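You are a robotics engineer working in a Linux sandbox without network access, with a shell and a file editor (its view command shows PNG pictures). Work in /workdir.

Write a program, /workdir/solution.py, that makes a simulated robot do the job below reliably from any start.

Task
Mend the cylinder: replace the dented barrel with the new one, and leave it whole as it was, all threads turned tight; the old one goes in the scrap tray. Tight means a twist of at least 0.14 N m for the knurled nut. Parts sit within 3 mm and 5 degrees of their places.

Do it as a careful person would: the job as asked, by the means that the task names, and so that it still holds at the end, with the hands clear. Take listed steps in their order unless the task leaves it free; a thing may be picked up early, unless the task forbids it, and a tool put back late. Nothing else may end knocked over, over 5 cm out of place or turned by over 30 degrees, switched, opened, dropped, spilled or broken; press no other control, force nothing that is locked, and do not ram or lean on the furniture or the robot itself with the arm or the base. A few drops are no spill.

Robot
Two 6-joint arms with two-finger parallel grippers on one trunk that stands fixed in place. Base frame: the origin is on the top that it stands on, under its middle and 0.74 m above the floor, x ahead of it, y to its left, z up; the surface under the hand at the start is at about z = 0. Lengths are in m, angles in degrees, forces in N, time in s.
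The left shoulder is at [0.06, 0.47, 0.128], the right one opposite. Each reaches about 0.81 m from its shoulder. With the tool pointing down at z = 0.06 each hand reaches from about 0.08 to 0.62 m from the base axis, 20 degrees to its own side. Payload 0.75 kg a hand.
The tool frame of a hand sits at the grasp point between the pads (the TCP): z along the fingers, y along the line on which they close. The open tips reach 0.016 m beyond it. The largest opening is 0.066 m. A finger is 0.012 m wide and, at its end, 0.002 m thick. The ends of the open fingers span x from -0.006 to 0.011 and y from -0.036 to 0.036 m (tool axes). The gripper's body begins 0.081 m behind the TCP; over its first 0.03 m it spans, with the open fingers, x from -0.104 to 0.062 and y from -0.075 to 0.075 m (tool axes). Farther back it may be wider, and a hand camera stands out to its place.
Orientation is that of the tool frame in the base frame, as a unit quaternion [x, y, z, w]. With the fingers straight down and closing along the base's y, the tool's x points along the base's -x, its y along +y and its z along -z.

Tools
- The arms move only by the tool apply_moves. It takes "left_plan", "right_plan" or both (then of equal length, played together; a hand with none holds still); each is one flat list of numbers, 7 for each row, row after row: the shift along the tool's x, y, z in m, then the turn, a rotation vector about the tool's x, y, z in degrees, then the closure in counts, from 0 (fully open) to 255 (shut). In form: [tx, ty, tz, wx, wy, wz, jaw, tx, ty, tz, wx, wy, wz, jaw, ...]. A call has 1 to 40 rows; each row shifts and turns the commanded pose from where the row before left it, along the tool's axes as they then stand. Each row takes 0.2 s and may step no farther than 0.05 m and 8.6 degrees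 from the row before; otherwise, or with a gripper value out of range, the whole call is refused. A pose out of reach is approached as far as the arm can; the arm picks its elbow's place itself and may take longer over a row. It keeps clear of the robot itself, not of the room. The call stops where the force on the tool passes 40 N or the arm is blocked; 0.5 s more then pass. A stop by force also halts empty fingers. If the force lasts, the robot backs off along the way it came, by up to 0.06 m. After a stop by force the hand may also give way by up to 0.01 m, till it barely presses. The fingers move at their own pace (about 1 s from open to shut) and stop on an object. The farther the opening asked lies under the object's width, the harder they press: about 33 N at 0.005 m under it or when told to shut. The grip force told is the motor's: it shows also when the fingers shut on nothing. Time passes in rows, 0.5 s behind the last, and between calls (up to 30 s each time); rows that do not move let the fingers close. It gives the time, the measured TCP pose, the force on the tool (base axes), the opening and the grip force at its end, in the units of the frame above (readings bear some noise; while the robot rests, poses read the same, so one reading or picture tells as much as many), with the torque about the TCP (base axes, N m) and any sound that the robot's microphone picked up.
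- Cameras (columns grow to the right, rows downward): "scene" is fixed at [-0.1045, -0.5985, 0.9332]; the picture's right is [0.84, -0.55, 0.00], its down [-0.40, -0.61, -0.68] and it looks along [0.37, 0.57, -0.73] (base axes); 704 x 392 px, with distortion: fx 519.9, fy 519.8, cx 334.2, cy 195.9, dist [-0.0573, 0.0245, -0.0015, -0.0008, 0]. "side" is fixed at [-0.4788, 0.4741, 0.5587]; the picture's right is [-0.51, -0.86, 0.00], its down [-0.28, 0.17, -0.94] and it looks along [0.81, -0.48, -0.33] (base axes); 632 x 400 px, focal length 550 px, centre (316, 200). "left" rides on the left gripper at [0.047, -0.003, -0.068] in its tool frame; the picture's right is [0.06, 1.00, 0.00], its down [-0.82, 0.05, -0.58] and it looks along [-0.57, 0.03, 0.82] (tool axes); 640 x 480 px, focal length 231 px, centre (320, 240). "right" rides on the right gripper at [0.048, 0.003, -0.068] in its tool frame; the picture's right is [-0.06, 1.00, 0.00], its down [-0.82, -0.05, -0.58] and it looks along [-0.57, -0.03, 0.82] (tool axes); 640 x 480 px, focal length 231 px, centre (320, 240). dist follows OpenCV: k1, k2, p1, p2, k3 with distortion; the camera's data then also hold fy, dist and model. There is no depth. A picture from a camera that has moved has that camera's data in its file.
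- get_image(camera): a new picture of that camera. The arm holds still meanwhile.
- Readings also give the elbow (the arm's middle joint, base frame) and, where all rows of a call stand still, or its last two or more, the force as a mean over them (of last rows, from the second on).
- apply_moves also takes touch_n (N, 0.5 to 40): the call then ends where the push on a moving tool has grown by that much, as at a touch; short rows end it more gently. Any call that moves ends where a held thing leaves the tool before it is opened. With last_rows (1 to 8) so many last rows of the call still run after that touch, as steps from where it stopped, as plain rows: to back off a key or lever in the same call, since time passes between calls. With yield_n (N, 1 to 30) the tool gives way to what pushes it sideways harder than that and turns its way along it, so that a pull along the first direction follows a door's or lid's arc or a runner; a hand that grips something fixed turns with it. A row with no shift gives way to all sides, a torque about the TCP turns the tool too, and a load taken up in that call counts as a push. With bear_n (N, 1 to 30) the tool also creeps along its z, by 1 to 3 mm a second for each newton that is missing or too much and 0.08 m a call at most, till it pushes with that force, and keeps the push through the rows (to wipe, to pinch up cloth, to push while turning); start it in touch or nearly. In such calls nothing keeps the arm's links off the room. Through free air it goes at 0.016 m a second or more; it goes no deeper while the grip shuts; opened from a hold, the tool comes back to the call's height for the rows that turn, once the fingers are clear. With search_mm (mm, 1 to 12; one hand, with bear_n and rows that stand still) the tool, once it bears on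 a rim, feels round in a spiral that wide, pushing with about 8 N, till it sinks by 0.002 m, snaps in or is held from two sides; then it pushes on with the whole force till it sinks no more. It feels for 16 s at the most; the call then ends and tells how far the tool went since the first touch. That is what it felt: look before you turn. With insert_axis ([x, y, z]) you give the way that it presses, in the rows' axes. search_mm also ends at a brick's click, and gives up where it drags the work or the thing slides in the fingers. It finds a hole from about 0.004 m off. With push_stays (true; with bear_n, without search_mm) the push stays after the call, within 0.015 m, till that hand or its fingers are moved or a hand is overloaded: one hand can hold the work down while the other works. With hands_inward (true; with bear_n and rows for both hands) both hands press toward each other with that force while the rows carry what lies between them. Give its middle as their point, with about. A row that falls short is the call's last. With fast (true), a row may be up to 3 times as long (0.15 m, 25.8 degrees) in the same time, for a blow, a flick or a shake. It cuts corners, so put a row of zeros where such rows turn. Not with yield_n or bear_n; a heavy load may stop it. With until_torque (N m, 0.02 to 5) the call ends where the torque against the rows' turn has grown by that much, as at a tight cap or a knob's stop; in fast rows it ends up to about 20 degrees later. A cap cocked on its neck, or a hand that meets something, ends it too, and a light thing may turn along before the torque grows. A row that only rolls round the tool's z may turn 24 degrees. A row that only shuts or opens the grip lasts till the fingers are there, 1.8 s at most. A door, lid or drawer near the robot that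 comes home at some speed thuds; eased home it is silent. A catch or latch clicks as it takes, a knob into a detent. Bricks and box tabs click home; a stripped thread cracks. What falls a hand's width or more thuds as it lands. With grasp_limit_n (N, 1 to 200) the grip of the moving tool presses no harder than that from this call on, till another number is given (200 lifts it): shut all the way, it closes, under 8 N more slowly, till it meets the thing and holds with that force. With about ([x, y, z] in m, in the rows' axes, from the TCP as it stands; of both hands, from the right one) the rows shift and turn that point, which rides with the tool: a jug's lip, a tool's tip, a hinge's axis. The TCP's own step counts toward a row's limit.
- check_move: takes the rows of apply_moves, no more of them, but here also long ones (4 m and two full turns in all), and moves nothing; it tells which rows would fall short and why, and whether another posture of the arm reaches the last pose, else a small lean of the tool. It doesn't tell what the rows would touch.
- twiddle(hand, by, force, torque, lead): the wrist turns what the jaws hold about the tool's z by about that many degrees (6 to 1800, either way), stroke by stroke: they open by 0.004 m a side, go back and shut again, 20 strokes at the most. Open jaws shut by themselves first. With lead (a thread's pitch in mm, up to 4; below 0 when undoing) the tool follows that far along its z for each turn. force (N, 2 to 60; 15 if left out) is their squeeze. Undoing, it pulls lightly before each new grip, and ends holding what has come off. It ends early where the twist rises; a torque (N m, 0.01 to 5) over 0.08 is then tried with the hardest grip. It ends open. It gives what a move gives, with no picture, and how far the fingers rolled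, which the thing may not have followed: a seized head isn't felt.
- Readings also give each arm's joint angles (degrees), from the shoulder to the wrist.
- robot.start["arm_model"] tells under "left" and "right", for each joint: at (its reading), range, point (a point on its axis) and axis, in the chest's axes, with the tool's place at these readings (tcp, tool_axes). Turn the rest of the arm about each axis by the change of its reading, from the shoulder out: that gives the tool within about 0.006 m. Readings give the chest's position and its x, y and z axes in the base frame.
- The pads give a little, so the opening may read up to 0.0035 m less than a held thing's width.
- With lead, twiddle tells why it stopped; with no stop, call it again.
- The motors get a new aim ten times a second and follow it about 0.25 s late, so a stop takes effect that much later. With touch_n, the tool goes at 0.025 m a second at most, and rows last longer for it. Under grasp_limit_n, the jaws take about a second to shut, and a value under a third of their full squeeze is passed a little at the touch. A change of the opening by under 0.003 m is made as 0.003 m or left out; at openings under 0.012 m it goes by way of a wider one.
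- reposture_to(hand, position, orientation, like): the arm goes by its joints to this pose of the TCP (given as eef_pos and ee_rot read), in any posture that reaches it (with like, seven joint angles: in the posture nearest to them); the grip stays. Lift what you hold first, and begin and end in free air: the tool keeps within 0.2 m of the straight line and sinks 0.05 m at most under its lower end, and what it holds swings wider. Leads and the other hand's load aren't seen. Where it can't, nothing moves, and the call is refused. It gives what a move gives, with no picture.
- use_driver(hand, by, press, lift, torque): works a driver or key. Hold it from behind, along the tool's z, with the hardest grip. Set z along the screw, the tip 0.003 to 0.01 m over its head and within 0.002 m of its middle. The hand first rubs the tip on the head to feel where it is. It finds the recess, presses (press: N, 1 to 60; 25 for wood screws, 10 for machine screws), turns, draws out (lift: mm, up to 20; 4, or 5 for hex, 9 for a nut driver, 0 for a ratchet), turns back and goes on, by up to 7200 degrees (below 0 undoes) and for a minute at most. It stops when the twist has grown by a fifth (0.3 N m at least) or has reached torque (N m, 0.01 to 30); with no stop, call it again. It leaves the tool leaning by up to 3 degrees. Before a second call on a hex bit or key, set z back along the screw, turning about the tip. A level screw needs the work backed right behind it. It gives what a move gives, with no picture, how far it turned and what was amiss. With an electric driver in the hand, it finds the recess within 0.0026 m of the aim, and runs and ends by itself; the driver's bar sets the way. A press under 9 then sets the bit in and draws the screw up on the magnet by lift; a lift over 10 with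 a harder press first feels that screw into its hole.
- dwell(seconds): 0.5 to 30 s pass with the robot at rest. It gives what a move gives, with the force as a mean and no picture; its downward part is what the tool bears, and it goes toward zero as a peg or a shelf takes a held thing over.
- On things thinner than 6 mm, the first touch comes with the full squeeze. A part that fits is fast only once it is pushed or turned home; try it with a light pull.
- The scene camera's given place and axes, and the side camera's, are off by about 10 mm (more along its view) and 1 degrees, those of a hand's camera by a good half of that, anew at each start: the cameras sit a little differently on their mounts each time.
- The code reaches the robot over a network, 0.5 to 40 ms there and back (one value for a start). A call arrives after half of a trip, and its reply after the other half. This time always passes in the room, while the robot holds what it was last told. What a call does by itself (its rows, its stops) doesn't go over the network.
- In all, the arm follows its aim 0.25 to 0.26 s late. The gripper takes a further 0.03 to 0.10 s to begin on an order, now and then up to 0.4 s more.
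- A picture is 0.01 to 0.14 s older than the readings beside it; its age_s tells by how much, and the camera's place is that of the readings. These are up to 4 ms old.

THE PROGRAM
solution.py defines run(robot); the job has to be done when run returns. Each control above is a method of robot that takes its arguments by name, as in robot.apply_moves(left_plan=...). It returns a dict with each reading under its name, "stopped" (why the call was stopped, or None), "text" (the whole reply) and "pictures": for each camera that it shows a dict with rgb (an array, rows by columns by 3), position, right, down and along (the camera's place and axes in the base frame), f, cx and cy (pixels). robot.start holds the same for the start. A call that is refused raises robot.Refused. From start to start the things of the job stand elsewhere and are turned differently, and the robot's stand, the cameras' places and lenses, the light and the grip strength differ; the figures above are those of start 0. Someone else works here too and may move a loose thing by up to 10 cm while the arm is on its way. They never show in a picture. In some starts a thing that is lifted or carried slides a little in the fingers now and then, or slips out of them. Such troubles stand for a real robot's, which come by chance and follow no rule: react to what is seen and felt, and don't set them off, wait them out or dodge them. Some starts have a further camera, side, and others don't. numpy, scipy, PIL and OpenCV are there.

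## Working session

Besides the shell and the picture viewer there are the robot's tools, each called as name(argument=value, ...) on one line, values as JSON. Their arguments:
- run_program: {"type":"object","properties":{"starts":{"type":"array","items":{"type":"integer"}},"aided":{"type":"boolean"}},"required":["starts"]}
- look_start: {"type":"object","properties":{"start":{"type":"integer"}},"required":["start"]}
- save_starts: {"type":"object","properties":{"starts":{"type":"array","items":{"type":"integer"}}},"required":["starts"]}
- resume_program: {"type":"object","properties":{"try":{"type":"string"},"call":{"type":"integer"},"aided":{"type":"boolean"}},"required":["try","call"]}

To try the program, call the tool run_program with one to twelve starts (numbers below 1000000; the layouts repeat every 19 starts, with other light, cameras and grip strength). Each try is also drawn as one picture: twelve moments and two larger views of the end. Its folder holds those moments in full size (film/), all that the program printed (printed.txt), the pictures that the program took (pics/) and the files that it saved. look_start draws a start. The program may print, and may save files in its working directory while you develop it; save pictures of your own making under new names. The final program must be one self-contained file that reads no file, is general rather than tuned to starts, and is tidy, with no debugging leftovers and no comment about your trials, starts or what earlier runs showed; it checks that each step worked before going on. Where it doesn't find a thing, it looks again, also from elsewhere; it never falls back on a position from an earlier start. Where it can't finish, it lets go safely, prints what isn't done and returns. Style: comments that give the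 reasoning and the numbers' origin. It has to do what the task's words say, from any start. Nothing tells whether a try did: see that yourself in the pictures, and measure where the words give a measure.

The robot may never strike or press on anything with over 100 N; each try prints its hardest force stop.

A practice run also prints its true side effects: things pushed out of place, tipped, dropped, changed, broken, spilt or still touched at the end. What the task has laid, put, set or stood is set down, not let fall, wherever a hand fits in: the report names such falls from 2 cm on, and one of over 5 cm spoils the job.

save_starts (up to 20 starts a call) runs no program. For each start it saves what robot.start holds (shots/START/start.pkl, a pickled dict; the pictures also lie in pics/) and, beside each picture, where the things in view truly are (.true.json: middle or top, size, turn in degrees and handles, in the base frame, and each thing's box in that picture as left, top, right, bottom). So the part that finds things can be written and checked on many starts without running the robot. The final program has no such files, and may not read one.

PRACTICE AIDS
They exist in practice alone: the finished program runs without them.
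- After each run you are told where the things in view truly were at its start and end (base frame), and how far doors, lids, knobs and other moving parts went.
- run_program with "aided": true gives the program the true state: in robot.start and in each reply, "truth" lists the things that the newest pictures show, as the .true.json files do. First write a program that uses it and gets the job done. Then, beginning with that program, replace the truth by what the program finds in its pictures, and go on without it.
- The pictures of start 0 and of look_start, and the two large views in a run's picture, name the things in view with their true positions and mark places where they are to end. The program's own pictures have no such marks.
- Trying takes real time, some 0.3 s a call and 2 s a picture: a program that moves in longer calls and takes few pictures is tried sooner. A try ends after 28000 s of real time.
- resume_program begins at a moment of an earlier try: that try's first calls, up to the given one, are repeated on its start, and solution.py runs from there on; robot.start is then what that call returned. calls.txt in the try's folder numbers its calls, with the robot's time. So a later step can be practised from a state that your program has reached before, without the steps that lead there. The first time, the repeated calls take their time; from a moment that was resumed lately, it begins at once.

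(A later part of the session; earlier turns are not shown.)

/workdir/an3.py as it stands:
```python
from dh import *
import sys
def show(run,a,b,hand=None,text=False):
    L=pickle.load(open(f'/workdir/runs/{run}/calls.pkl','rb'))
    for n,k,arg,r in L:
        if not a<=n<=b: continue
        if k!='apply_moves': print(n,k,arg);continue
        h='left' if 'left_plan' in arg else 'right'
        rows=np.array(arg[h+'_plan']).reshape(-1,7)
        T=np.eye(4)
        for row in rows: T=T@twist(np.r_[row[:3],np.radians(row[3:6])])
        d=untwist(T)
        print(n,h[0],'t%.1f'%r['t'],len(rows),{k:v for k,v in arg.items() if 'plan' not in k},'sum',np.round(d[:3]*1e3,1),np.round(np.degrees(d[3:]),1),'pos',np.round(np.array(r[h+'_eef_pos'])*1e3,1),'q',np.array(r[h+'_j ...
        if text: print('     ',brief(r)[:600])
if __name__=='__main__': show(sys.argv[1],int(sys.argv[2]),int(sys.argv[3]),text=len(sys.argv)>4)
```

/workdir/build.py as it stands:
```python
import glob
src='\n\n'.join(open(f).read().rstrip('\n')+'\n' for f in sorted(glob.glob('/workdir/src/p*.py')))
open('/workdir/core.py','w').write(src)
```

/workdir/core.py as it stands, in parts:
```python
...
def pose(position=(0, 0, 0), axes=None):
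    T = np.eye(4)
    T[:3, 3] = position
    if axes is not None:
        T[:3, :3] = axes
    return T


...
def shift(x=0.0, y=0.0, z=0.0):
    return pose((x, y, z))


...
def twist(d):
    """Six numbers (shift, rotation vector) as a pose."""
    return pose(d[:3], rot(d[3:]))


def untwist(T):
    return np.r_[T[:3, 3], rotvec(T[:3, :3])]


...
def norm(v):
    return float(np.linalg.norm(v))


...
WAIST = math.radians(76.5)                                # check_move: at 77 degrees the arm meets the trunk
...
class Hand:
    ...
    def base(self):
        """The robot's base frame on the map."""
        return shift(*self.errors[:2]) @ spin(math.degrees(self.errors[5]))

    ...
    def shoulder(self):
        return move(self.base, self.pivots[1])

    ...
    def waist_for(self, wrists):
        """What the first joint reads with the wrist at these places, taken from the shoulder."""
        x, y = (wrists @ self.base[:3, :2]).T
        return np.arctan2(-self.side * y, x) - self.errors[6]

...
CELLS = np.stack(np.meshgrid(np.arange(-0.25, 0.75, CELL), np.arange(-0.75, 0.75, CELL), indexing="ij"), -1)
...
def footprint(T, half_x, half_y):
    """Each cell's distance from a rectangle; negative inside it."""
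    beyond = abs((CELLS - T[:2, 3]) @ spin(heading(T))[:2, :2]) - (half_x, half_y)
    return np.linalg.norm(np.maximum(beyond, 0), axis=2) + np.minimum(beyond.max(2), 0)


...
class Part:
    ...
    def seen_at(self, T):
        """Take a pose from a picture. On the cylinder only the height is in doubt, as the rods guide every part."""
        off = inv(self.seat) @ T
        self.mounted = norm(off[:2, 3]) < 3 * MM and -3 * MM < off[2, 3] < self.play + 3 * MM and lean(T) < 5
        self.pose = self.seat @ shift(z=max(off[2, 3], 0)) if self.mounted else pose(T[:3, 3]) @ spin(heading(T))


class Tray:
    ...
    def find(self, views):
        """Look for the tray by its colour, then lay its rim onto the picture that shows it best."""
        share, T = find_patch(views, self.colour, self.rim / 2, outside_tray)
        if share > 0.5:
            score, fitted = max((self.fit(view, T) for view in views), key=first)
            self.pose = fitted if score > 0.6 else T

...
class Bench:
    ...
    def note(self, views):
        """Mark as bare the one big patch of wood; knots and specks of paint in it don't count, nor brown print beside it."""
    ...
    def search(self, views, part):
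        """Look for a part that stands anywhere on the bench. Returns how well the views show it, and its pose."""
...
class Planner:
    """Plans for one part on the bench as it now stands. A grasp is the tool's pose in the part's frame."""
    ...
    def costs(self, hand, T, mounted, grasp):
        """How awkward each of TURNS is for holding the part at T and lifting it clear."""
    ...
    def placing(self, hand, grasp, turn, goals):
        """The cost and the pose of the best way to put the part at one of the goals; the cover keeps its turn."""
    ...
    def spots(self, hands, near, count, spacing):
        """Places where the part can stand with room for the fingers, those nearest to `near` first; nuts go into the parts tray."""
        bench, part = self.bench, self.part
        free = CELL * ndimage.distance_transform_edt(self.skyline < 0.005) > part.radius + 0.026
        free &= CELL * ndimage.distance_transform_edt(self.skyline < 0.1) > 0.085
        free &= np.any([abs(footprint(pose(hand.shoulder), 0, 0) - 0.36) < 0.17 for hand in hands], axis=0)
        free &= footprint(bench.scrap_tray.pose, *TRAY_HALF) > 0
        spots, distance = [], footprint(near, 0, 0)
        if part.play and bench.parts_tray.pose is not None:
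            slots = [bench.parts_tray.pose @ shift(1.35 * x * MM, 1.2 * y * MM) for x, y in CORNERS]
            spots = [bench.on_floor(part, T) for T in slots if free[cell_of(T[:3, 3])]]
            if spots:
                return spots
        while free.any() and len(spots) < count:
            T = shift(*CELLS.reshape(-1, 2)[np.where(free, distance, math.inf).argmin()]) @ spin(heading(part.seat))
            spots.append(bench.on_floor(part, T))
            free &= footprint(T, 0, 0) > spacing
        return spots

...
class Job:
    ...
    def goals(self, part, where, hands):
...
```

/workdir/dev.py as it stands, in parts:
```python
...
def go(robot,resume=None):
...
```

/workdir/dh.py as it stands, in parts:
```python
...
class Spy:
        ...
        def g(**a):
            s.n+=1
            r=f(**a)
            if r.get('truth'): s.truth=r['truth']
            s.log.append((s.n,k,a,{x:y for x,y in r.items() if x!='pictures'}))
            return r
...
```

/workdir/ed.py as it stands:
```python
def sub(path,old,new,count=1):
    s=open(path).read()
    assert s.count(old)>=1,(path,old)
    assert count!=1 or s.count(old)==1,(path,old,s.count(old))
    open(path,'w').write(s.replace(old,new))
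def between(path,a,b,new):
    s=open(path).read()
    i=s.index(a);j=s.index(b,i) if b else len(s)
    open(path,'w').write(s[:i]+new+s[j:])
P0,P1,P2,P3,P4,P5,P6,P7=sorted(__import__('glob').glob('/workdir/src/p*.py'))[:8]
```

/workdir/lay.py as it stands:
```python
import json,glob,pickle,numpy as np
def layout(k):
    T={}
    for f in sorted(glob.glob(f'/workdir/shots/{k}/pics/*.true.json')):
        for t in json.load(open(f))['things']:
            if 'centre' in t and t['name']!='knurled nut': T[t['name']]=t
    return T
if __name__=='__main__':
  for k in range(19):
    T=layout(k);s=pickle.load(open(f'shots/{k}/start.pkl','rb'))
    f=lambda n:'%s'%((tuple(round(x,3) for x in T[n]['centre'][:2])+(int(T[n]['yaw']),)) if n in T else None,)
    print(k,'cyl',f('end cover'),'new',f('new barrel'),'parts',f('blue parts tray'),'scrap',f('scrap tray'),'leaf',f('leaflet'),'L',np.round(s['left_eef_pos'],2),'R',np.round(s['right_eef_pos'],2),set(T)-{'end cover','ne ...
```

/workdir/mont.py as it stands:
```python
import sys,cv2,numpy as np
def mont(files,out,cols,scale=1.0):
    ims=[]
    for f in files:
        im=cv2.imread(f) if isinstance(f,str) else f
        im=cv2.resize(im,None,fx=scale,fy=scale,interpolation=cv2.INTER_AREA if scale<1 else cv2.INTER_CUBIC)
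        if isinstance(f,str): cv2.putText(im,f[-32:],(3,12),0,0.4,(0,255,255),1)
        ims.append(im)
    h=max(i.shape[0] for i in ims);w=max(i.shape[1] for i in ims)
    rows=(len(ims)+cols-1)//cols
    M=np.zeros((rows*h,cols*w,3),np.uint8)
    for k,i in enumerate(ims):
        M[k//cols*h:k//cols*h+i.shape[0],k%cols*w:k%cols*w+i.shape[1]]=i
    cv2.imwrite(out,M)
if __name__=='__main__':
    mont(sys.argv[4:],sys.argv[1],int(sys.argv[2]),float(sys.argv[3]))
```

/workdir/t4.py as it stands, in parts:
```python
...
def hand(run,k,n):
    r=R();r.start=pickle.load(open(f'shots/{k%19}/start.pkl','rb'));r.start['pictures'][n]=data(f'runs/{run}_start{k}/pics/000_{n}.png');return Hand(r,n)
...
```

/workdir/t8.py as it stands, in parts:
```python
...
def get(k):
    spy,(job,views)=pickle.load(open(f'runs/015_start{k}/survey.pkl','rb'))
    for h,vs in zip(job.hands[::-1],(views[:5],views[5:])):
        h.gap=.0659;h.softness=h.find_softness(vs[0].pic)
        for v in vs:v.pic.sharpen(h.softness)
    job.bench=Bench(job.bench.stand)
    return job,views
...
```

```bash
cd /workdir && cat > t12.py <<'EOF'
from t8 import *
job,views=get(15);b=job.bench;hands=sorted(job.hands,key=lambda h:norm(h.shoulder-b.stand[:3,3]))
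for h in hands:h.limits[0,1]=WAIST
b.origin=twist(np.mean([untwist(h.base) for h in hands],0))
b.scrap_tray.find(views);b.parts_tray.find(views);b.note(views);sc,T=b.search(views,b.new);b.new.seen_at(T)
job.hands=hands
h=hands[0]
for n in b.nuts:
  P=Planner(b,n);goals=job.goals(n,ASIDE,hands[:1]);print(n.name,n.pose[:3,3],len(goals),[g[:2,3].round(2).tolist() for g in goals[:4]])
  for tilt in (0,3,4,5,-4,8,11,-11):
    grasp=shift(z=.019)@FLIP@pose(axes=rot([0,math.radians(tilt),0]))
    c=P.costs(h,n.pose,True,grasp)
    print('  ',tilt,'%.1f'%c.min(),TURNS[c.argmin()],'%.1f'%P.placing(h,grasp,0,goals)[0])
EOF
python3 t12.py | tail -19
```

```text
   -11 0.0 290 0.6
nut 3 [0.1513 0.1016 0.16  ] 30 [[0.13, 0.24], [0.13, 0.26], [0.11, 0.25], [0.13, 0.22]]
   0 inf 0 0.7
   3 0.1 300 0.7
   4 0.1 295 0.6
   5 0.1 295 0.5
   -4 0.1 270 0.4
   8 0.0 290 0.5
   11 0.0 290 0.5
   -11 0.1 275 0.6
nut 4 [0.1962 0.0546 0.16  ] 30 [[0.13, 0.24], [0.13, 0.26], [0.11, 0.25], [0.13, 0.22]]
   0 0.0 290 0.7
   3 0.0 290 0.7
   4 0.0 290 0.6
   5 0.0 290 0.5
   -4 0.0 290 0.4
   8 0.0 290 0.5
   11 0.0 290 0.5
   -11 0.0 290 0.6
```

```bash
cd /workdir && python3 - <<'EOF'
from ed import *
sub(P6,"""        free &= np.any([abs(footprint(pose(hand.shoulder), 0, 0) - 0.36) < 0.17 for hand in hands], axis=0)
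""","""        free &= np.any([(abs(footprint(pose(hand.shoulder), 0, 0) - 0.36) < 0.17)
                        & (hand.waist_for(CELLS - hand.shoulder[:2]) < WAIST - math.radians(2)) for hand in hands], axis=0)
""")
sub(P3,"""        x, y = (wrists @ self.base[:3, :2]).T
""","""        x, y = np.moveaxis(wrists[..., :2] @ self.base[:2, :2], -1, 0)
""")
EOF
python3 build.py; python3 t9.py | cut -c1-250; cat > solution.py <<'EOF'
import sys; sys.path.insert(0,'/workdir')
import dev
def run(robot):
    dev.go(robot)
EOF
```

```text
3 0.95 nut:l t0 c0.0/0.3 | nut:l t0 c0.0/0.3 | nut:l t0 c0.0/0.1 | nut:l t0 c0.0/0.2 | end:l t0 c0.2/0.5 | den:l t45 c0.5/0.0 | new:l t45 c10.4/0.5 | end:l t0 c0.4/0.4 | nut:l t0 c0.3/0.0 | nut:l t0 c0.3/0.0 | nut:l t0 c0.0/0.0 | nut:l t0 c0.0/0.0 5
4 0.93 nut:r t1 c0.4/0.5 | nut:r t0 c0.3/0.4 | nut:r t5 c0.4/0.4 | nut:r t0 c0.0/0.6 | end:r t0 c0.1/0.6 | den:r t15 c0.4/0.3 | new:l t15 c0.0/0.4 | end:r t0 c0.9/0.1 | nut:r t6 c0.0/0.1 | nut:r t0 c0.0/0.3 | nut:r t6 c0.3/0.3 | nut:r t0 c0.3/0.0 5
6 0.89 nut:l t0 c0.0/0.3 | nut:l t0 c0.0/0.3 | nut:l t0 c0.0/0.1 | nut:l t0 c0.0/0.2 | end:l t0 c0.2/0.4 | den:l t35 c0.6/0.9 | new:l t25 c0.6/0.5 | end:l t0 c0.3/0.4 | nut:l t0 c0.3/0.0 | nut:l t0 c0.3/0.0 | nut:l t0 c0.2/0.0 | nut:l t0 c0.2/0.0 3
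7 0.87 nut:l t0 c0.9/0.4 | nut:l t0 c0.0/0.4 | nut:l t0 c0.0/0.5 | nut:l t0 c1.8/0.5 | end:l t0 c0.2/0.1 | den:r t25 c0.5/0.0 | new:l t15 c0.5/0.5 | end:l t0 c0.1/0.5 | nut:l t6 c0.5/0.0 | nut:l t0 c0.4/0.0 | nut:l t0 c0.5/0.0 | nut:l t10 c0.5/0.0 2
12 0.9 nut:l t0 c0.0/0.3 | nut:l t0 c0.0/0.3 | nut:l t0 c0.0/0.1 | nut:l t0 c0.0/0.4 | end:l t0 c0.2/0.3 | den:l t45 c0.5/0.0 | new:l t15 c0.2/0.7 | end:l t0 c0.3/0.4 | nut:l t0 c0.3/0.0 | nut:l t0 c0.3/0.0 | nut:l t0 c0.2/0.0 | nut:l t0 c0.0/0.0 3
15 0.81 nut:l t4 c0.5/0.3 | nut:l t0 c0.0/0.4 | nut:l t2 c0.2/0.5 | nut:l t0 c0.0/0.6 | end:l t0 c0.1/0.7 | den:l t0 c1.0/0.0 | new:l t6 c0.1/0.8 | end:l t0 c0.3/0.5 | nut:l t6 c0.2/0.3 | nut:l t0 c0.0/0.0 | nut:l t6 c0.3/0.1 | nut:l t0 c0.3/0.0 5
18 0.94 nut:l t0 c0.0/0.3 | nut:l t0 c0.0/0.3 | nut:l t0 c0.0/0.1 | nut:l t0 c0.0/0.4 | end:l t0 c0.2/0.5 | den:l t25 c0.5/0.9 | new:l t6 c6.7/0.9 | end:l t0 c0.3/0.4 | nut:l t0 c0.3/0.0 | nut:l t0 c0.3/0.0 | nut:l t0 c0.0/0.0 | nut:l t0 c0.1/0.0 5
```

run_program(starts=[15,4,3,0], aided=true)

```text
start 15: the program ran to its end; ended at 1359 s after 814 calls; force stops 0; side effects: none; picture: runs/021_start15/film.png
truly, at the start (base frame, m): new barrel middle [0.299, -0.003, 0.035], turned -100.0 degrees; end cover middle [0.165, 0.075, 0.149], turned 90.0 degrees; knurled nut middle [0.188, 0.052, 0.17], turned 90.0 degrees; knurled nut middle [0.142, 0.052, 0.17], turned 90.0 degrees; knurled nut middle [0.188, 0.098, 0.17], turned 90.0 degrees; knurled nut middle [0.142, 0.098, 0.17], turned 90.0 degrees; dented barrel middle [0.165, 0.075, 0.105], turned 90.0 degrees; scrap tray top [0.265, 0.226, 0.004], turned 126.0 degrees; scrap tray middle [0.265, 0.226, 0.018], turned 126.0 degrees; blue parts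 tray middle [0.145, -0.245, 0.008], turned 90.0 degrees
truly, at the end (base frame, m): new barrel middle [0.165, 0.075, 0.105], turned -126.0 degrees; end cover middle [0.166, 0.075, 0.148], turned 90.0 degrees; knurled nut middle [0.188, 0.052, 0.17], turned 155.0 degrees; knurled nut middle [0.142, 0.052, 0.17], turned -108.0 degrees; knurled nut middle [0.188, 0.098, 0.17], turned -156.0 degrees; knurled nut middle [0.142, 0.098, 0.17], turned 165.0 degrees; dented barrel middle [0.262, 0.226, 0.039], turned 131.0 degrees; scrap tray top [0.265, 0.225, 0.004], turned 126.0 degrees; scrap tray middle [0.265, 0.225, 0.018], turned 126.0 degrees; blue parts tray middle [0.145, -0.245, 0.008], turned 90.0 degrees

start 4: the program ran to its end; ended at 1623 s after 1057 calls; force stops 0; side effects: none; picture: runs/021_start4/film.png
truly, at the start (base frame, m): new barrel middle [0.29, 0.124, 0.035], turned -133.0 degrees; end cover middle [0.185, -0.025, 0.149], turned -90.0 degrees; knurled nut middle [0.162, -0.002, 0.17], turned -90.0 degrees; knurled nut middle [0.208, -0.002, 0.17], turned -90.0 degrees; knurled nut middle [0.162, -0.048, 0.17], turned -90.0 degrees; knurled nut middle [0.208, -0.048, 0.17], turned -90.0 degrees; dented barrel middle [0.185, -0.025, 0.105], turned -90.0 degrees; scrap tray top [0.089, -0.203, 0.004], turned -96.0 degrees; leaflet middle [0.484, -0.139, 0.133], turned -88.0 degrees; scrap tray middle [0.089, -0.203, 0.018], turned -96.0 degrees; blue parts tray middle [0.205, 0.295, 0.008], turned -90.0 degrees
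truly, at the end (base frame, m): new barrel middle [0.185, -0.025, 0.105], turned -165.0 degrees; end cover middle [0.185, -0.024, 0.148], turned -90.0 degrees; knurled nut middle [0.162, -0.002, 0.17], turned -37.0 degrees; knurled nut middle [0.208, -0.002, 0.17], turned 23.0 degrees; knurled nut middle [0.162, -0.048, 0.17], turned 92.0 degrees; knurled nut middle [0.208, -0.048, 0.17], turned 38.0 degrees; dented barrel middle [0.089, -0.201, 0.039], turned -57.0 degrees; scrap tray top [0.09, -0.203, 0.004], turned -96.0 degrees; blue parts tray middle [0.205, 0.295, 0.008], turned -90.0 degrees; leaflet middle [0.484, -0.139, 0.133], turned -88.0 degrees
96 the fingers touched something on their way to the nut 2; looking again
298 the end cover does not come off; looking again

start 3: the program ran to its end; ended at 1479 s after 894 calls; force stops 0; side effects: none; picture: runs/021_start3/film.png
truly, at the start (base frame, m): new barrel middle [0.149, 0.111, 0.035], turned -29.0 degrees; end cover middle [0.235, 0.125, 0.149], turned -90.0 degrees; knurled nut middle [0.212, 0.148, 0.17], turned -90.0 degrees; knurled nut middle [0.258, 0.148, 0.17], turned -90.0 degrees; knurled nut middle [0.212, 0.102, 0.17], turned -90.0 degrees; knurled nut middle [0.258, 0.102, 0.17], turned -90.0 degrees; dented barrel middle [0.235, 0.125, 0.105], turned -90.0 degrees; scrap tray top [0.237, -0.172, 0.004], turned -123.0 degrees; leaflet middle [0.524, 0.049, 0.133], turned -82.0 degrees; blue parts tray middle [0.255, 0.445, 0.008], turned -90.0 degrees; scrap tray middle [0.237, -0.172, 0.018], turned -123.0 degrees
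truly, at the end (base frame, m): new barrel middle [0.235, 0.125, 0.105], turned -40.0 degrees; end cover middle [0.236, 0.125, 0.148], turned -90.0 degrees; knurled nut middle [0.212, 0.148, 0.17], turned 32.0 degrees; knurled nut middle [0.258, 0.148, 0.17], turned 18.0 degrees; knurled nut middle [0.212, 0.102, 0.17], turned 23.0 degrees; knurled nut middle [0.258, 0.102, 0.17], turned 17.0 degrees; dented barrel middle [0.247, -0.176, 0.039], turned -73.0 degrees; scrap tray top [0.237, -0.172, 0.004], turned -123.0 degrees; blue parts tray middle [0.256, 0.445, 0.008], turned -90.0 degrees; scrap tray middle [0.237, -0.172, 0.018], turned -123.0 degrees
339 the left arm fell short; looking again
381 the left arm fell short; looking again
406 the left arm fell short; looking again

start 0: the program ran to its end; ended at 1815 s after 1207 calls; force stops 0; side effects: none; picture: runs/021_start0/film.png
truly, at the start (base frame, m): new barrel middle [0.325, 0.144, 0.035], turned -49.0 degrees; end cover middle [0.235, 0.075, 0.149], turned -90.0 degrees; knurled nut middle [0.212, 0.098, 0.17], turned -90.0 degrees; knurled nut middle [0.258, 0.098, 0.17], turned -90.0 degrees; knurled nut middle [0.212, 0.052, 0.17], turned -90.0 degrees; knurled nut middle [0.258, 0.052, 0.17], turned -90.0 degrees; dented barrel middle [0.235, 0.075, 0.105], turned -90.0 degrees; scrap tray top [0.319, -0.163, 0.004], turned -79.0 degrees; leaflet middle [0.512, 0.198, 0.133], turned -83.0 degrees; blue parts tray middle [0.255, 0.395, 0.008], turned -90.0 degrees; scrap tray middle [0.319, -0.163, 0.018], turned -79.0 degrees
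truly, at the end (base frame, m): new barrel middle [0.235, 0.075, 0.105], turned -136.0 degrees; end cover middle [0.235, 0.074, 0.148], turned -90.0 degrees; knurled nut middle [0.212, 0.098, 0.17], turned -103.0 degrees; knurled nut middle [0.258, 0.098, 0.17], turned 28.0 degrees; knurled nut middle [0.212, 0.052, 0.17], turned 40.0 degrees; knurled nut middle [0.258, 0.052, 0.17], turned 29.0 degrees; dented barrel middle [0.317, -0.165, 0.039], turned -128.0 degrees; scrap tray top [0.319, -0.163, 0.004], turned -79.0 degrees; blue parts tray middle [0.262, 0.403, 0.008], turned -89.0 degrees; leaflet middle [0.512, 0.198, 0.133], turned -83.0 degrees; scrap tray middle [0.319, -0.163, 0.018], turned -79.0 degrees
308 stopped in row 13 (right hand): the held thing left the tool; the commanded pose is now the measured one; looking again
350 stopped in row 6 (right hand): the held thing left the tool; the commanded pose is now the measured one; looking again
579 the nut 1 does not go onto the cylinder; looking again
787 the nut 2 does not go onto the cylinder; looking again
944 the nut 3 is not where it was; looking again
```

```bash
cd /workdir; cp -r src src_021; grep -v "locate\|stroke" runs/021_start0/log.txt | cut -c1-170 | sed -n '60,215p'
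```

```text
249 t502    confirm end cover True 0.94 [0.0 0.0 0.0|0.0 0.0 0.0] True rise 0.0
256 t509   felt 0.0 5 off [-0.1 -0.  -0.6]
262 t516   felt 0.0 5 off [ 0.4 -0.4 -0.5]
264 t518    hold 0.95 [0.8 -0.0 -1.7|-0.1 0.2 -0.0] 0.0595
264 t518  taken 0.0595 32.9
264 t518  PUT end cover to one side 
267 t522    hold 0.97 [-0.0 -0.0 0.0|0.1 -0.1 0.0] 0.0595
269 t526    hold 0.92 [-0.0 0.0 0.1|-0.0 -0.0 0.0] 0.0595
278 t534   felt 1.9 7 off [0.2 0.  1.9]
281 t537    confirm end cover True 0.91 [0.2 -0.1 -0.1|0.0 0.0 0.1] False (0.265 0.230 0.0053 1)
281 t537 STEP 5 dented barrel into the scrap tray
281 t537  TAKE dented barrel right turn 90 tilt 35 (0.240 0.063 0.0700 1)
286 t550    confirm dented barrel True 0.97 [0.0 0.0 0.0|0.0 0.0 0.0] True rise 0.0
288 t552    confirm dented barrel True 0.88 [0.0 0.0 0.0|0.0 0.0 0.0] True rise 0.0
298 t562   felt 0.0 6 off [-0.6 -0.1  0.3]
306 t570   felt 0.0 7 off [-0.1  0.3 -0.3]
308 t575 SAY stopped in row 13 (right hand): the held thing left the tool; the commanded pose is now the measured one; looking again
308 t575  RECOVER 0.0
309 t577  SURVEY
319 t601  surveyed ['(0.327 -0.177 0.0000 -77)', '(0.256 0.387 0.0000 -88)'] (0.240 0.063 0.0000 1) (0.006 -0.016 0.0000 1)
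319 t601    confirm dented barrel True 0.92 [-0.2 -0.1 70.0|0.0 0.0 -0.5] True rise 0.0
319 t601  TAKE dented barrel right turn 90 tilt 35 (0.240 0.063 0.0700 1)
322 t606    confirm dented barrel True 0.99 [0.0 0.0 0.0|0.0 0.0 0.0] True rise 0.0
324 t608    confirm dented barrel True 0.90 [0.0 0.0 0.0|0.0 0.0 0.0] True rise 0.0
332 t616   felt 0.0 6 off [0.2 0.7 0.5]
342 t626    settle True 10 [0.5 -0.1 1.3|-0.1 0.1 0.3]
348 t632   felt 0.0 5 off [-0.6  0.  -0. ]
350 t634 SAY stopped in row 6 (right hand): the held thing left the tool; the commanded pose is now the measured one; looking again
350 t634  RECOVER 0.0443
352 t637  SURVEY
363 t662  surveyed ['(0.327 -0.177 0.0000 -77)', '(0.256 0.387 0.0000 -88)'] (0.240 0.063 0.0000 1) (0.007 -0.016 0.0000 1)
363 t662    confirm dented barrel True 0.93 [0.6 0.1 70.0|0.0 0.0 0.1] True rise 0.0
363 t662  TAKE dented barrel right turn 90 tilt 35 (0.240 0.063 0.0700 1)
366 t668    confirm dented barrel True 0.97 [0.0 0.0 0.0|0.0 0.0 0.0] True rise 0.0
368 t670    confirm dented barrel True 0.87 [0.0 0.0 0.1|0.0 0.0 0.0] True rise 0.1
377 t679   felt 0.0 6 off [-0.6 -0.5  0.2]
383 t686   felt 0.0 5 off [-0.3  0.  -1.5]
385 t690    hold 0.77 [-0.1 -0.2 -0.0|-0.0 0.5 0.0] 0.0522
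385 t690  taken 0.0522 32.5
385 t690  PUT dented barrel into the scrap tray 
388 t695    hold 0.73 [-0.0 -0.0 0.0|-0.1 -0.1 0.0] 0.0522
388 t695    tray red True [-1.9 2.3 0.0|0.0 0.0 0.1]
390 t699    hold 0.75 [-0.0 -0.0 -0.1|-0.0 -0.1 0.0] 0.0522
395 t703   felt 0.0 5 off [0.4 1.2 1.2]
398 t706    confirm dented barrel True 0.90 [-0.5 -0.2 0.1|0.0 0.0 0.0] False (0.327 -0.176 0.0038 -37)
398 t706 STEP 6 new barrel onto the cylinder
398 t706  TAKE new barrel left turn 0 tilt 0 (0.328 0.133 0.0000 0)
402 t717    confirm new barrel True 0.81 [1.0 1.1 -0.1|0.0 0.0 -0.0] False (0.329 0.134 -0.0001 0)
404 t718    confirm new barrel True 0.78 [-0.6 0.9 0.5|0.0 0.0 0.0] False (0.329 0.135 0.0004 0)
410 t725   felt 0.0 5 off [-1.1 -0.6  1.2]
415 t731    hold 0.80 [-0.1 -0.1 -1.0|-0.2 0.5 0.0] 0.0507
415 t731  taken 0.0507 32.6
415 t731  PUT new barrel onto the cylinder 
418 t736    hold 0.70 [-0.0 -0.0 3.4|0.3 3.4 -0.0] 0.0505
419 t737   felt 0.0 1 off [ 0.1 -1.8 -0.7]
420 t737    hold 0.80 [-0.2 0.0 0.3|-0.1 -0.5 0.0] 0.0505
423 t739    hold 0.80 [-0.0 0.0 0.0|0.0 -0.1 -0.0] 0.0505
426 t741    hold 0.80 [0.0 -0.0 -0.0|0.0 0.1 -0.0] 0.0505
426 t741   lined [0.4 0.0 0.4|-0.2 -0.2 -0.2]
433 t750   felt 0.0 7 off [0.6 0.6 1.3]
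434 t750    hold 0.78 [-0.0 -0.0 -0.0|0.1 0.1 -0.0] 0.0505
441 t757    settle True 7 [-0.3 -0.0 1.3|0.2 0.4 -0.0]
442 t757    hold 0.78 [0.1 0.0 -0.1|0.2 0.1 -0.0] 0.0505
448 t762    hold 0.73 [0.1 0.0 -0.2|0.2 0.2 -0.0] 0.0505
453 t766    hold 0.75 [-0.0 -0.1 0.0|-0.1 -0.0 0.0] 0.0505
456 t768   lined [-0.0 0.0 -0.6|0.1 -0.0 -0.4]
466 t779   felt 2.6 10 off [-0.1  0.6  2.6]
469 t782    confirm new barrel True 0.92 [0.0 0.0 -1.1|0.0 0.0 0.0] True rise 0.0
469 t782 STEP 7 end cover onto the cylinder
469 t782  TAKE end cover left turn 270 tilt 0 (0.265 0.230 0.0053 1)
474 t789    confirm end cover True 0.91 [0.0 -0.6 -0.3|0.0 0.0 -0.0] False (0.265 0.229 0.0050 1)
476 t790    confirm end cover True 0.91 [-0.2 -0.0 0.5|0.0 0.0 0.0] False (0.265 0.229 0.0055 1)
483 t798   felt 0.0 5 off [-0.6 -0.4 -0.2]
488 t804    hold 0.95 [0.4 -0.0 -0.8|-0.1 0.1 0.0] 0.0595
488 t804  taken 0.0595 33.2
488 t804  PUT end cover onto the cylinder 
491 t808    hold 0.95 [0.1 -0.0 -0.0|-0.3 0.1 -0.1] 0.0595
493 t810   felt 0.0 2 off [ 0.4  0.2 -0.3]
494 t810    hold 0.94 [-0.0 0.0 0.0|-0.1 -0.1 0.0] 0.0595
498 t813    hold 0.94 [0.0 -0.0 -0.0|-0.0 0.0 -0.0] 0.0595
504 t819    settle True 6 [0.3 0.3 -0.5|0.1 0.1 -0.1]
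505 t819    hold 0.95 [0.0 0.0 0.0|0.0 0.1 0.0] 0.0595
510 t822    hold 0.95 [-0.0 0.0 0.0|0.0 0.0 -0.0] 0.0595
510 t822   lined [0.3 0.1 1.0|-0.4 0.1 -0.1]
520 t832   felt 1.6 10 off [ 0.4 -0.   1.6]
523 t835    confirm end cover True 0.87 [0.0 0.0 -0.1|0.0 0.0 0.0] True rise 0.0
523 t835 STEP 8 nut 1 onto the cylinder
523 t835  TAKE nut 1 left turn 290 tilt 0 (0.283 0.355 0.0046 45)
528 t843    confirm nut 1 True 0.99 [1.5 -1.6 -0.5|0.0 0.0 0.0] False (0.285 0.355 0.0041 45)
530 t845    confirm nut 1 True 0.94 [-0.1 0.2 0.2|0.0 0.0 -0.0] False (0.285 0.355 0.0043 45)
534 t849   felt 0.0 4 off [0.9 0.2 0.1]
538 t853    hold 0.95 [-0.9 0.0 -1.0|-0.1 -0.7 -0.0] 0.0203
538 t853  taken 0.0203 32.7
538 t853  PUT nut 1 onto the cylinder 
541 t859    hold 0.96 [0.1 -0.0 -0.2|-0.1 0.4 -0.0] 0.0203
542 t860   felt 0.0 1 off [ 1.3 -0.5 -2.6]
543 t860    hold 0.96 [-0.0 -0.0 0.0|-0.0 -0.2 -0.0] 0.0203
551 t868    settle True 8 [-0.1 -0.1 0.3|0.2 0.4 -0.0]
552 t868    hold 0.97 [-0.0 0.0 0.1|-0.0 0.1 -0.0] 0.0203
552 t868   lined [0.1 -0.3 -0.4|-0.2 0.4 0.0]
556 t872   felt 4.9 4 off [ 0.9 -1.3  4.9]
559 t874    hold 0.85 [-1.1 0.0 -0.5|-0.1 9.1 0.0] 0.0201
561 t876   felt 0.0 2 off [0.3 0.6 0.3]
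562 t876    hold 0.91 [-0.1 0.0 0.1|-0.0 0.1 0.0] 0.0201
562 t876   lined [-0.0 0.2 0.4|0.1 -0.4 -0.0]
567 t882   felt 4.2 5 off [ 0.6 -2.1  4.2]
570 t884    hold 0.74 [-2.7 0.0 0.4|-0.1 11.7 0.0] 0.0201
573 t888   felt 0.0 3 off [ 0.3 -0.7  0.8]
574 t888    hold 0.87 [0.6 -0.0 -0.9|-0.2 0.5 0.1] 0.0201
574 t888   lined [0.1 -0.0 1.2|0.1 0.4 -0.0]
579 t893   felt 4.8 5 off [ 0.9 -1.9  4.8]
579 t893 SAY the nut 1 does not go onto the cylinder; looking again
579 t893  RECOVER 0.0201
579 t893  PUT nut 1 to one side 
583 t900    hold 0.98 [-1.1 0.0 -0.1|0.1 5.3 -0.0] 0.0201
583 t900    tray blue True [0.1 2.1 0.0|0.0 0.0 -0.0]
585 t903    hold 0.93 [0.5 -0.1 -0.7|-0.0 0.4 0.0] 0.0201
591 t909   felt 5.1 6 off [ 1.7 -0.3  5.1]
594 t911    confirm nut 1 True 0.91 [6.3 -0.9 -1.9|0.0 0.0 -0.0] False (0.290 0.362 0.0057 61)
594 t911  SURVEY
605 t940  surveyed ['(0.327 -0.174 0.0000 -77)', '(0.258 0.392 0.0000 -88)'] (0.240 0.063 0.0000 1) (0.006 -0.015 0.0000 0)
605 t940    confirm nut 1 True 1.00 [-1.3 -0.3 -0.3|0.0 0.0 0.0] False (0.290 0.360 0.0054 61)
605 t940  TAKE nut 1 left turn 280 tilt 0 (0.290 0.360 0.0054 61)
609 t947    confirm nut 1 True 0.99 [1.9 -0.2 -1.1|0.0 0.0 0.0] False (0.291 0.362 0.0044 61)
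611 t948    confirm nut 1 True 0.96 [-0.3 0.0 -0.0|0.0 0.0 0.0] False (0.291 0.362 0.0043 61)
615 t953   felt 0.0 4 off [ 0.4 -0.3  0.4]
618 t956    hold 0.89 [0.4 0.0 -0.0|-0.1 -0.8 -0.0] 0.0207
618 t956  taken 0.0207 33.2
618 t956  PUT nut 1 onto the cylinder 
621 t962    hold 0.90 [0.0 -0.0 0.1|0.0 0.6 0.0] 0.0207
622 t963   felt 0.0 1 off [ 0.8 -1.  -2.6]
623 t963    hold 0.97 [-0.0 0.0 0.0|-0.0 0.1 0.0] 0.0207
629 t968    hold 0.92 [0.2 -0.0 -0.3|0.0 -0.4 -0.0] 0.0207
629 t968   lined [0.1 -0.2 0.0|-0.1 -0.5 0.1]
632 t971   felt 0.0 3 off [0.3 0.5 1.4]
635 t974    confirm nut 1 True 0.89 [0.0 0.0 -0.6|0.0 0.0 0.0] True rise 5.3
640 t978    confirm nut 1 True 0.86 [0.0 0.0 -0.4|0.0 0.0 0.0] True rise 4.9
644 t982   felt 0.0 4 off [ 1.  -0.8 -1.5]
665 t1063   TWIST left {'until_torque': 0.08} roll 29 Mz -0.10
675 t1074   tighten True fric 0.05 [0.09 0.07 0.05 0.09 0.12 0.18 0.16 0.18 0.22 0.21] 0.0201 33.4
678 t1077    confirm nut 1 True 0.92 [0.0 0.0 0.8|0.0 0.0 0.0] True rise 0.8
678 t1077 STEP 9 nut 2 onto the cylinder
678 t1077  TAKE nut 2 left turn 295 tilt 0 (0.283 0.416 0.0043 55)
682 t1084    confirm nut 2 True 1.00 [6.4 1.7 -0.1|0.0 0.0 0.0] False (0.285 0.422 0.0042 55)
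684 t1086    confirm nut 2 True 0.92 [-0.1 0.5 0.2|0.0 0.0 -0.0] False (0.284 0.422 0.0044 55)
696 t1097    settle False 12 [-0.4 -1.6 0.3|0.8 0.8 -0.7]
700 t1101   felt 0.0 4 off [-0.5 -3.2 -1. ]
712 t1112    settle False 12 [-0.3 -1.3 0.2|0.7 0.4 -0.7]
715 t1116    hold 0.97 [-0.4 -0.2 -0.0|-0.0 -0.6 -0.0] 0.0203
715 t1116  taken 0.0203 32.6
715 t1116  PUT nut 2 onto the cylinder 
718 t1122    hold 0.94 [-0.4 0.1 2.5|0.0 2.7 -0.0] 0.0203
719 t1123   felt 0.0 1 off [ 1.5 -1.9 -1.3]
720 t1123    hold 0.98 [-0.1 0.0 0.1|0.0 0.4 -0.0] 0.0203
726 t1129    settle True 6 [0.2 -0.3 -0.1|-0.2 -0.0 0.1]
727 t1129    hold 0.99 [-0.0 -0.0 0.1|0.0 -0.4 -0.0] 0.0203
```

View /workdir/runs/021_start0/film.png

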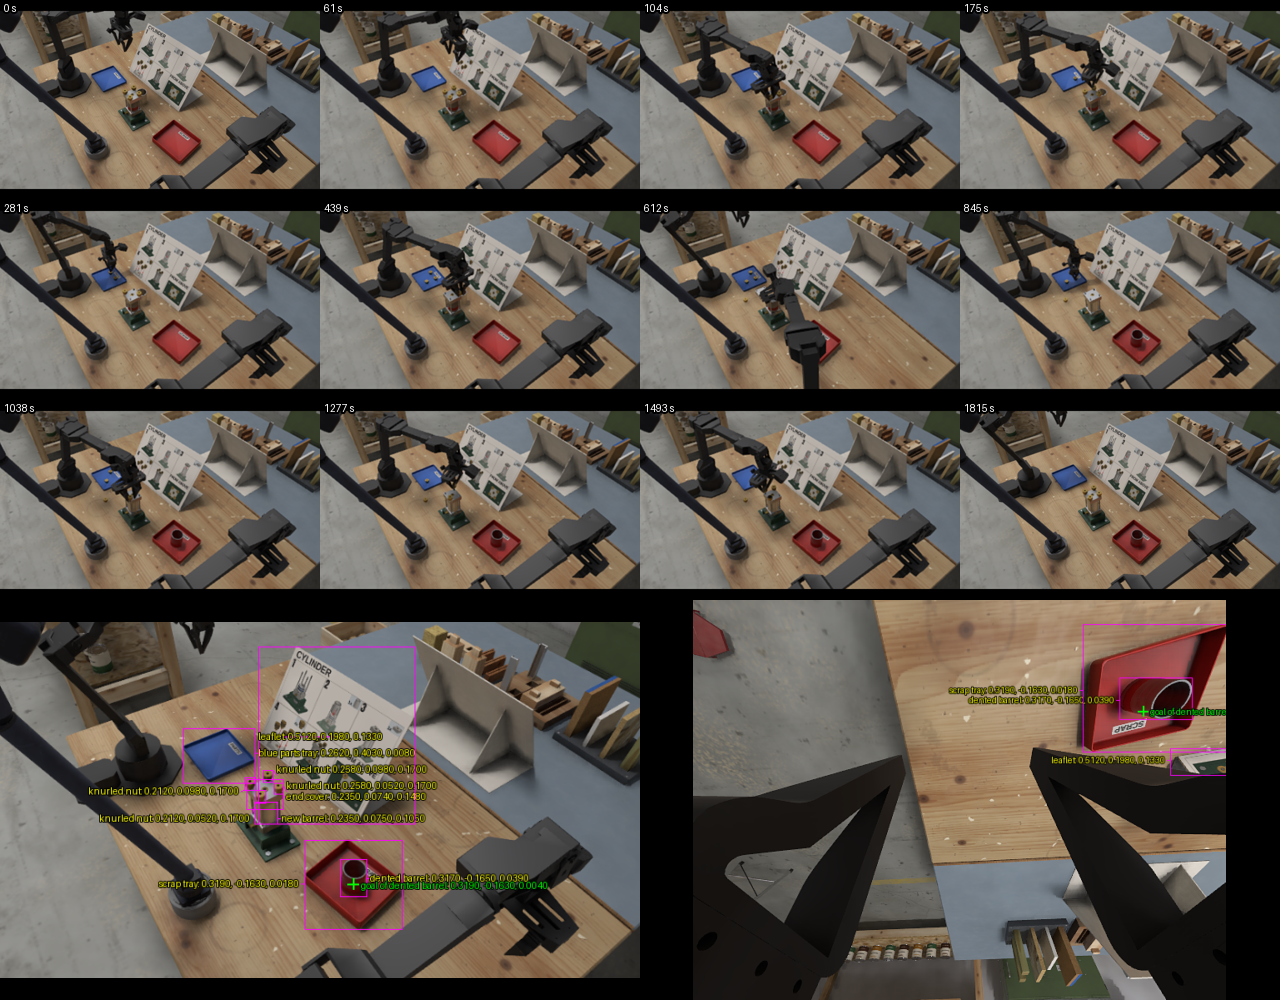

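```bash
cd /workdir && grep -n -B7 -A2 "SAY" runs/021_start4/log.txt | cut -c1-150; grep -B3 "SAY" runs/021_start3/log.txt | cut -c1-150;  python3 an3.py 021_start3 339 339 t; python3 an3.py 021_start3 381 381 t;python3 an3.py 021_start3 406 406 t; python3 an3.py 021_start0 305 308;python3 an3.py 021_start0 348 351; grep -h "tighten\|TWIST" runs/021_start*/log.txt | cut -c1-170
```

```text
32-82 t179   felt 0.0 6 off [0.1 0.3 1.5]
33-85 t182    confirm nut 1 True 0.84 [0.3 0.9 0.2|0.0 0.0 0.0] False (0.225 -0.199 0.0002 43)
34-85 t182 STEP 1 nut 2 to one side
35-85 t182  TAKE nut 2 right turn 75 tilt 0 (0.201 0.001 0.1600 3)
36-90 t190    locate right True 0.89 [0.3 -0.6 0.0|-0.2 0.1 -0.0]
37-90 t190    confirm nut 2 True 0.88 [0.0 0.0 0.0|0.0 0.0 0.0] True rise 0.0
38-96 t197   felt 13.2 5 off [-0.1 -0.3 13.2]
39:96 t197 SAY the fingers touched something on their way to the nut 2; looking again
40-96 t197  RECOVER 0.0327
41-98 t199  SURVEY
--
114-280 t557    locate right True 0.89 [0.6 -0.0 0.1|-0.1 -0.1 -0.1]
115-280 t557    confirm end cover True 0.92 [0.0 0.0 0.0|0.0 0.0 0.0] True rise 0.0
116-282 t558    locate right True 0.89 [0.0 0.0 -0.2|-0.1 -0.0 -0.0]
117-282 t558    confirm end cover True 0.92 [0.0 0.0 0.0|0.0 0.0 0.0] True rise 0.0
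118-288 t564   felt 0.0 5 off [-0.2  1.   0.2]
119-294 t570    settle True 6 [-0.2 -0.2 1.0|0.2 0.4 0.0]
120-298 t574   felt 10.7 3 off [  0.2  -0.5 -10.7]
121:298 t574 SAY the end cover does not come off; looking again
122-298 t574  RECOVER 0.0594
123-300 t576  SURVEY
328 t604    locate left True 0.74 [-0.1 0.1 0.1|0.2 0.2 -0.0]
328 t604    confirm new barrel True 0.92 [-0.7 0.9 0.3|0.0 0.0 0.0] False (0.168 0.121 0.0003 0)
330 t607    confirm new barrel True 0.85 [0.4 0.2 -0.4|0.0 0.0 0.0] False (0.168 0.121 -0.0001 0)
339 t622 SAY the left arm fell short; looking again
--
358 t670    confirm new barrel True 0.87 [0.1 0.4 0.2|0.0 0.0 0.0] False (0.168 0.121 0.0002 0)
366 t689   felt 0.0 6 off [ 1.1  5.1 -4.1]
378 t700    settle False 12 [-2.0 1.5 0.7|-0.4 -0.4 -3.0]
381 t705 SAY the left arm fell short; looking again
--
401 t730   felt 0.0 7 off [ 1.  -0.6  1.2]
404 t734    confirm new barrel True 0.80 [0.2 -1.4 0.6|0.0 0.0 -0.0] False (0.418 0.324 0.0003 56)
404 t734  SURVEY
406 t736 SAY the left arm fell short; looking again
339 reposture_to {'hand': 'left', 'position': [0.15419691133028063, 0.10685327432474888, 0.07693415950834642], 'like': [76.5, -6.645162476882686, 0.0, 142.31448099609253, 73.70683604916377, -1.99414539850888, -76.99299068296641], 'orientation': [0.5874678671495496, 0.713179212146443, -0.21560574463975976, 0.31586560323541546]}
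381 reposture_to {'hand': 'left', 'position': [0.1614178866628523, 0.10716052326861811, 0.10236847278619543], 'like': [74.46596694671673, -10.718114196459647, 0.0, 142.56228036347326, 7.700143054817007, -0.7195480834605302, -9.199964989850942], 'orientation': [0.5596386568059241, 0.7179104043645541, -0.24569996040732175, 0.33322778180911666]}
406 reposture_to {'hand': 'left', 'position': [0.3784410724532876, 0.33054470033423233, 0.1342904739017441], 'like': [23.864428752052362, -21.819176299837462, 0.0, 149.17383329519495, 6.009813934154053, -3.1296189590778654, -5.490449112428169], 'orientation': [0.17719813233641835, 0.8658016174516266, -0.09650786362124657, 0.4579024059490135]}
305 r t569.4 2 {} sum [-0.4 -0.1 -0.4] [ 0.  -0.1 -0. ] pos [235.1  72.5 132.5] q [ 68.   24.6  79.9  16.3  46.3 -33.5] F [-0.6, -0.7, -5.6] 
306 r t570.5 3 {} sum [-1.7 -0.8 -3. ] [0.2 0.  0.2] pos [235.6  73.1 136.1] q [ 68.   24.5  79.3  16.3  46.9 -33.5] F [0.3, 1.8, -5.3] 
307 r t574.1 19 {} sum [-47.8  -3.8 -69. ] [-0.2  2.   0.8] pos [237.9  71.4 212.2] q [ 67.7  22.2  68.5  13.8  59.3 -29.4] F [0.7, 0.7, -0.3] stopped in row 13 (right hand)
308 reposture_to {'hand': 'right', 'position': [0.23656628233785687, 0.07159245458363797, 0.23129008865875705], 'like': [67.74241127769835, 20.660788332925897, 0.0, 67.94987891322832, 14.09646985040259, 59.11821614725185, -29.666108406859188], 'orientation': [0.6953252610801925, -0.6528075101072238, -0.20248506489941953, -0.22218221023305829]}
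348 r t631.7 2 {} sum [-6.1 -1.3 -6.3] [ 0.1 -0.2 -0.3] pos [235.   72.8 136.5] q [ 68.   24.4  79.4  16.2  46.9 -33.1] F [-0.6, -0.2, -4.7] 
349 r t633.6 19 {} sum [-48.1  -4.  -68.7] [-0.2  2.   0.7] pos [236.3  72.5 159.6] q [ 67.9  23.5  76.3  15.1  50.7 -31.6] F [0.5, 1.2, 1.7] stopped in row 6 (right hand):
350 reposture_to {'hand': 'right', 'position': [0.23585366217350173, 0.0734924608424507, 0.17873748437570608], 'like': [67.95373945167249, 21.80672361921701, 0.0, 76.11370638822203, 15.472155703609786, 50.359841260446245, -31.70292331502613], 'orientation': [0.6929973304261959, -0.6565353650621268, -0.2016535250428524, -0.21920736822173068]}
351 r t635.6 2 {} sum [0. 0. 0.] [0. 0. 0.] pos [236.3  72.5 159.9] q [ 67.9  23.5  76.3  15.1  50.7 -31.6] F [1.2, -0.6, -1.4] 
665 t1063   TWIST left {'until_torque': 0.08} roll 29 Mz -0.10
675 t1074   tighten True fric 0.05 [0.09 0.07 0.05 0.09 0.12 0.18 0.16 0.18 0.22 0.21] 0.0201 33.4
919 t1381   TWIST left {'until_torque': 0.08} roll 1 Mz -0.14
935 t1398   tighten True fric 0.03 [0.04 0.07 0.07 0.05 0.04 0.08 0.07 0.06 0.13 0.1  0.11 0.16 0.18 0.18 0.24 0.2 ] 0.0203 33.0
1078 t1625   TWIST left {'until_torque': 0.08} roll 101 Mz -0.07
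1090 t1638   tighten False fric 0.06 [] 0.0201 33.2
1094 t1645   TWIST left {'until_torque': 0.08} roll -165 Mz -0.29
1099 t1651   tighten True fric 0.06 [0.11 0.25 0.2  0.26 0.29] 0.0205 33.2
1194 t1797   TWIST left {'until_torque': 0.08} roll 20 Mz -0.13
1202 t1806   tighten True fric 0.04 [0.1  0.07 0.1  0.14 0.22 0.18 0.22 0.22] 0.0203 32.7
509 t860   TWIST left {'until_torque': 0.08} roll 56 Mz -0.06
518 t870   tighten True fric 0.06 [0.07 0.07 0.1  0.1  0.21 0.15 0.17 0.19 0.18] 0.0203 32.9
594 t1004   TWIST left {'until_torque': 0.08} roll -34 Mz -0.10
606 t1017   tighten False fric 0.03 [] 0.0203 33.0
608 t1022   TWIST left {'until_torque': 0.08} roll -161 Mz -0.08
627 t1043   tighten True fric 0.03 [0.07 0.11 0.06 0.11 0.12 0.09 0.11 0.11 0.14 0.16 0.17 0.14 0.08 0.1  0.04 0.16 0.19 0.22 0.24] 0.0203 33.2
712 t1186   TWIST left {'until_torque': 0.08} roll 27 Mz -0.09
720 t1195   tighten True fric 0.04 [0.06 0.11 0.07 0.17 0.15 0.18 0.2  0.22] 0.0203 32.6
804 t1344   TWIST left {'until_torque': 0.08} roll 78 Mz -0.16
809 t1349   tighten True fric 0.04 [0.08 0.12 0.14 0.2  0.23] 0.0203 32.4
609 t1018   TWIST left {'until_torque': 0.08} roll 29 Mz -0.15
616 t1026   tighten True fric 0.04 [0.07 0.14 0.19 0.18 0.15 0.22 0.21] 0.0204 33.2
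698 t1163   TWIST left {'until_torque': 0.08} roll -26 Mz -0.08
710 t1176   tighten False fric 0.05 [] 0.0203 33.0
712 t1181   TWIST left {'until_torque': 0.08} roll -160 Mz -0.12
726 t1197   tighten True fric 0.05 [0.04 0.06 0.09 0.08 0.07 0.07 0.12 0.09 0.14 0.09 0.17 0.22 0.19 0.27] 0.0204 32.9
808 t1332   TWIST left {'until_torque': 0.08} roll 21 Mz -0.12
815 t1340   tighten True fric 0.04 [0.05 0.13 0.1  0.15 0.17 0.21 0.21] 0.0203 32.7
883 t1464   TWIST left {'until_torque': 0.08} roll 45 Mz -0.10
889 t1471   tighten True fric 0.03 [0.07 0.1  0.12 0.14 0.22 0.29] 0.0204 32.9
690 t1066   TWIST right {'until_torque': 0.08} roll 38 Mz -0.14
698 t1075   tighten True fric 0.04 [0.06 0.08 0.1  0.1  0.16 0.18 0.21 0.26] 0.0203 33.2
773 t1210   TWIST right {'until_torque': 0.08} roll 1 Mz -0.11
785 t1224   tighten False fric 0.04 [] 0.0203 33.1
789 t1230   TWIST right {'until_torque': 0.08} roll -165 Mz -0.15
796 t1238   tighten True fric 0.04 [0.08 0.11 0.13 0.17 0.17 0.23 0.23] 0.0203 32.6
905 t1412   TWIST left {'until_torque': 0.08} roll 46 Mz -0.16
912 t1420   tighten True fric 0.03 [0.07 0.09 0.12 0.14 0.17 0.21 0.2 ] 0.0203 33.2
1044 t1605   TWIST right {'until_torque': 0.08} roll 26 Mz -0.11
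1052 t1614   tighten True fric 0.05 [0.09 0.1  0.15 0.15 0.15 0.18 0.22 0.26] 0.0203 33.3
```

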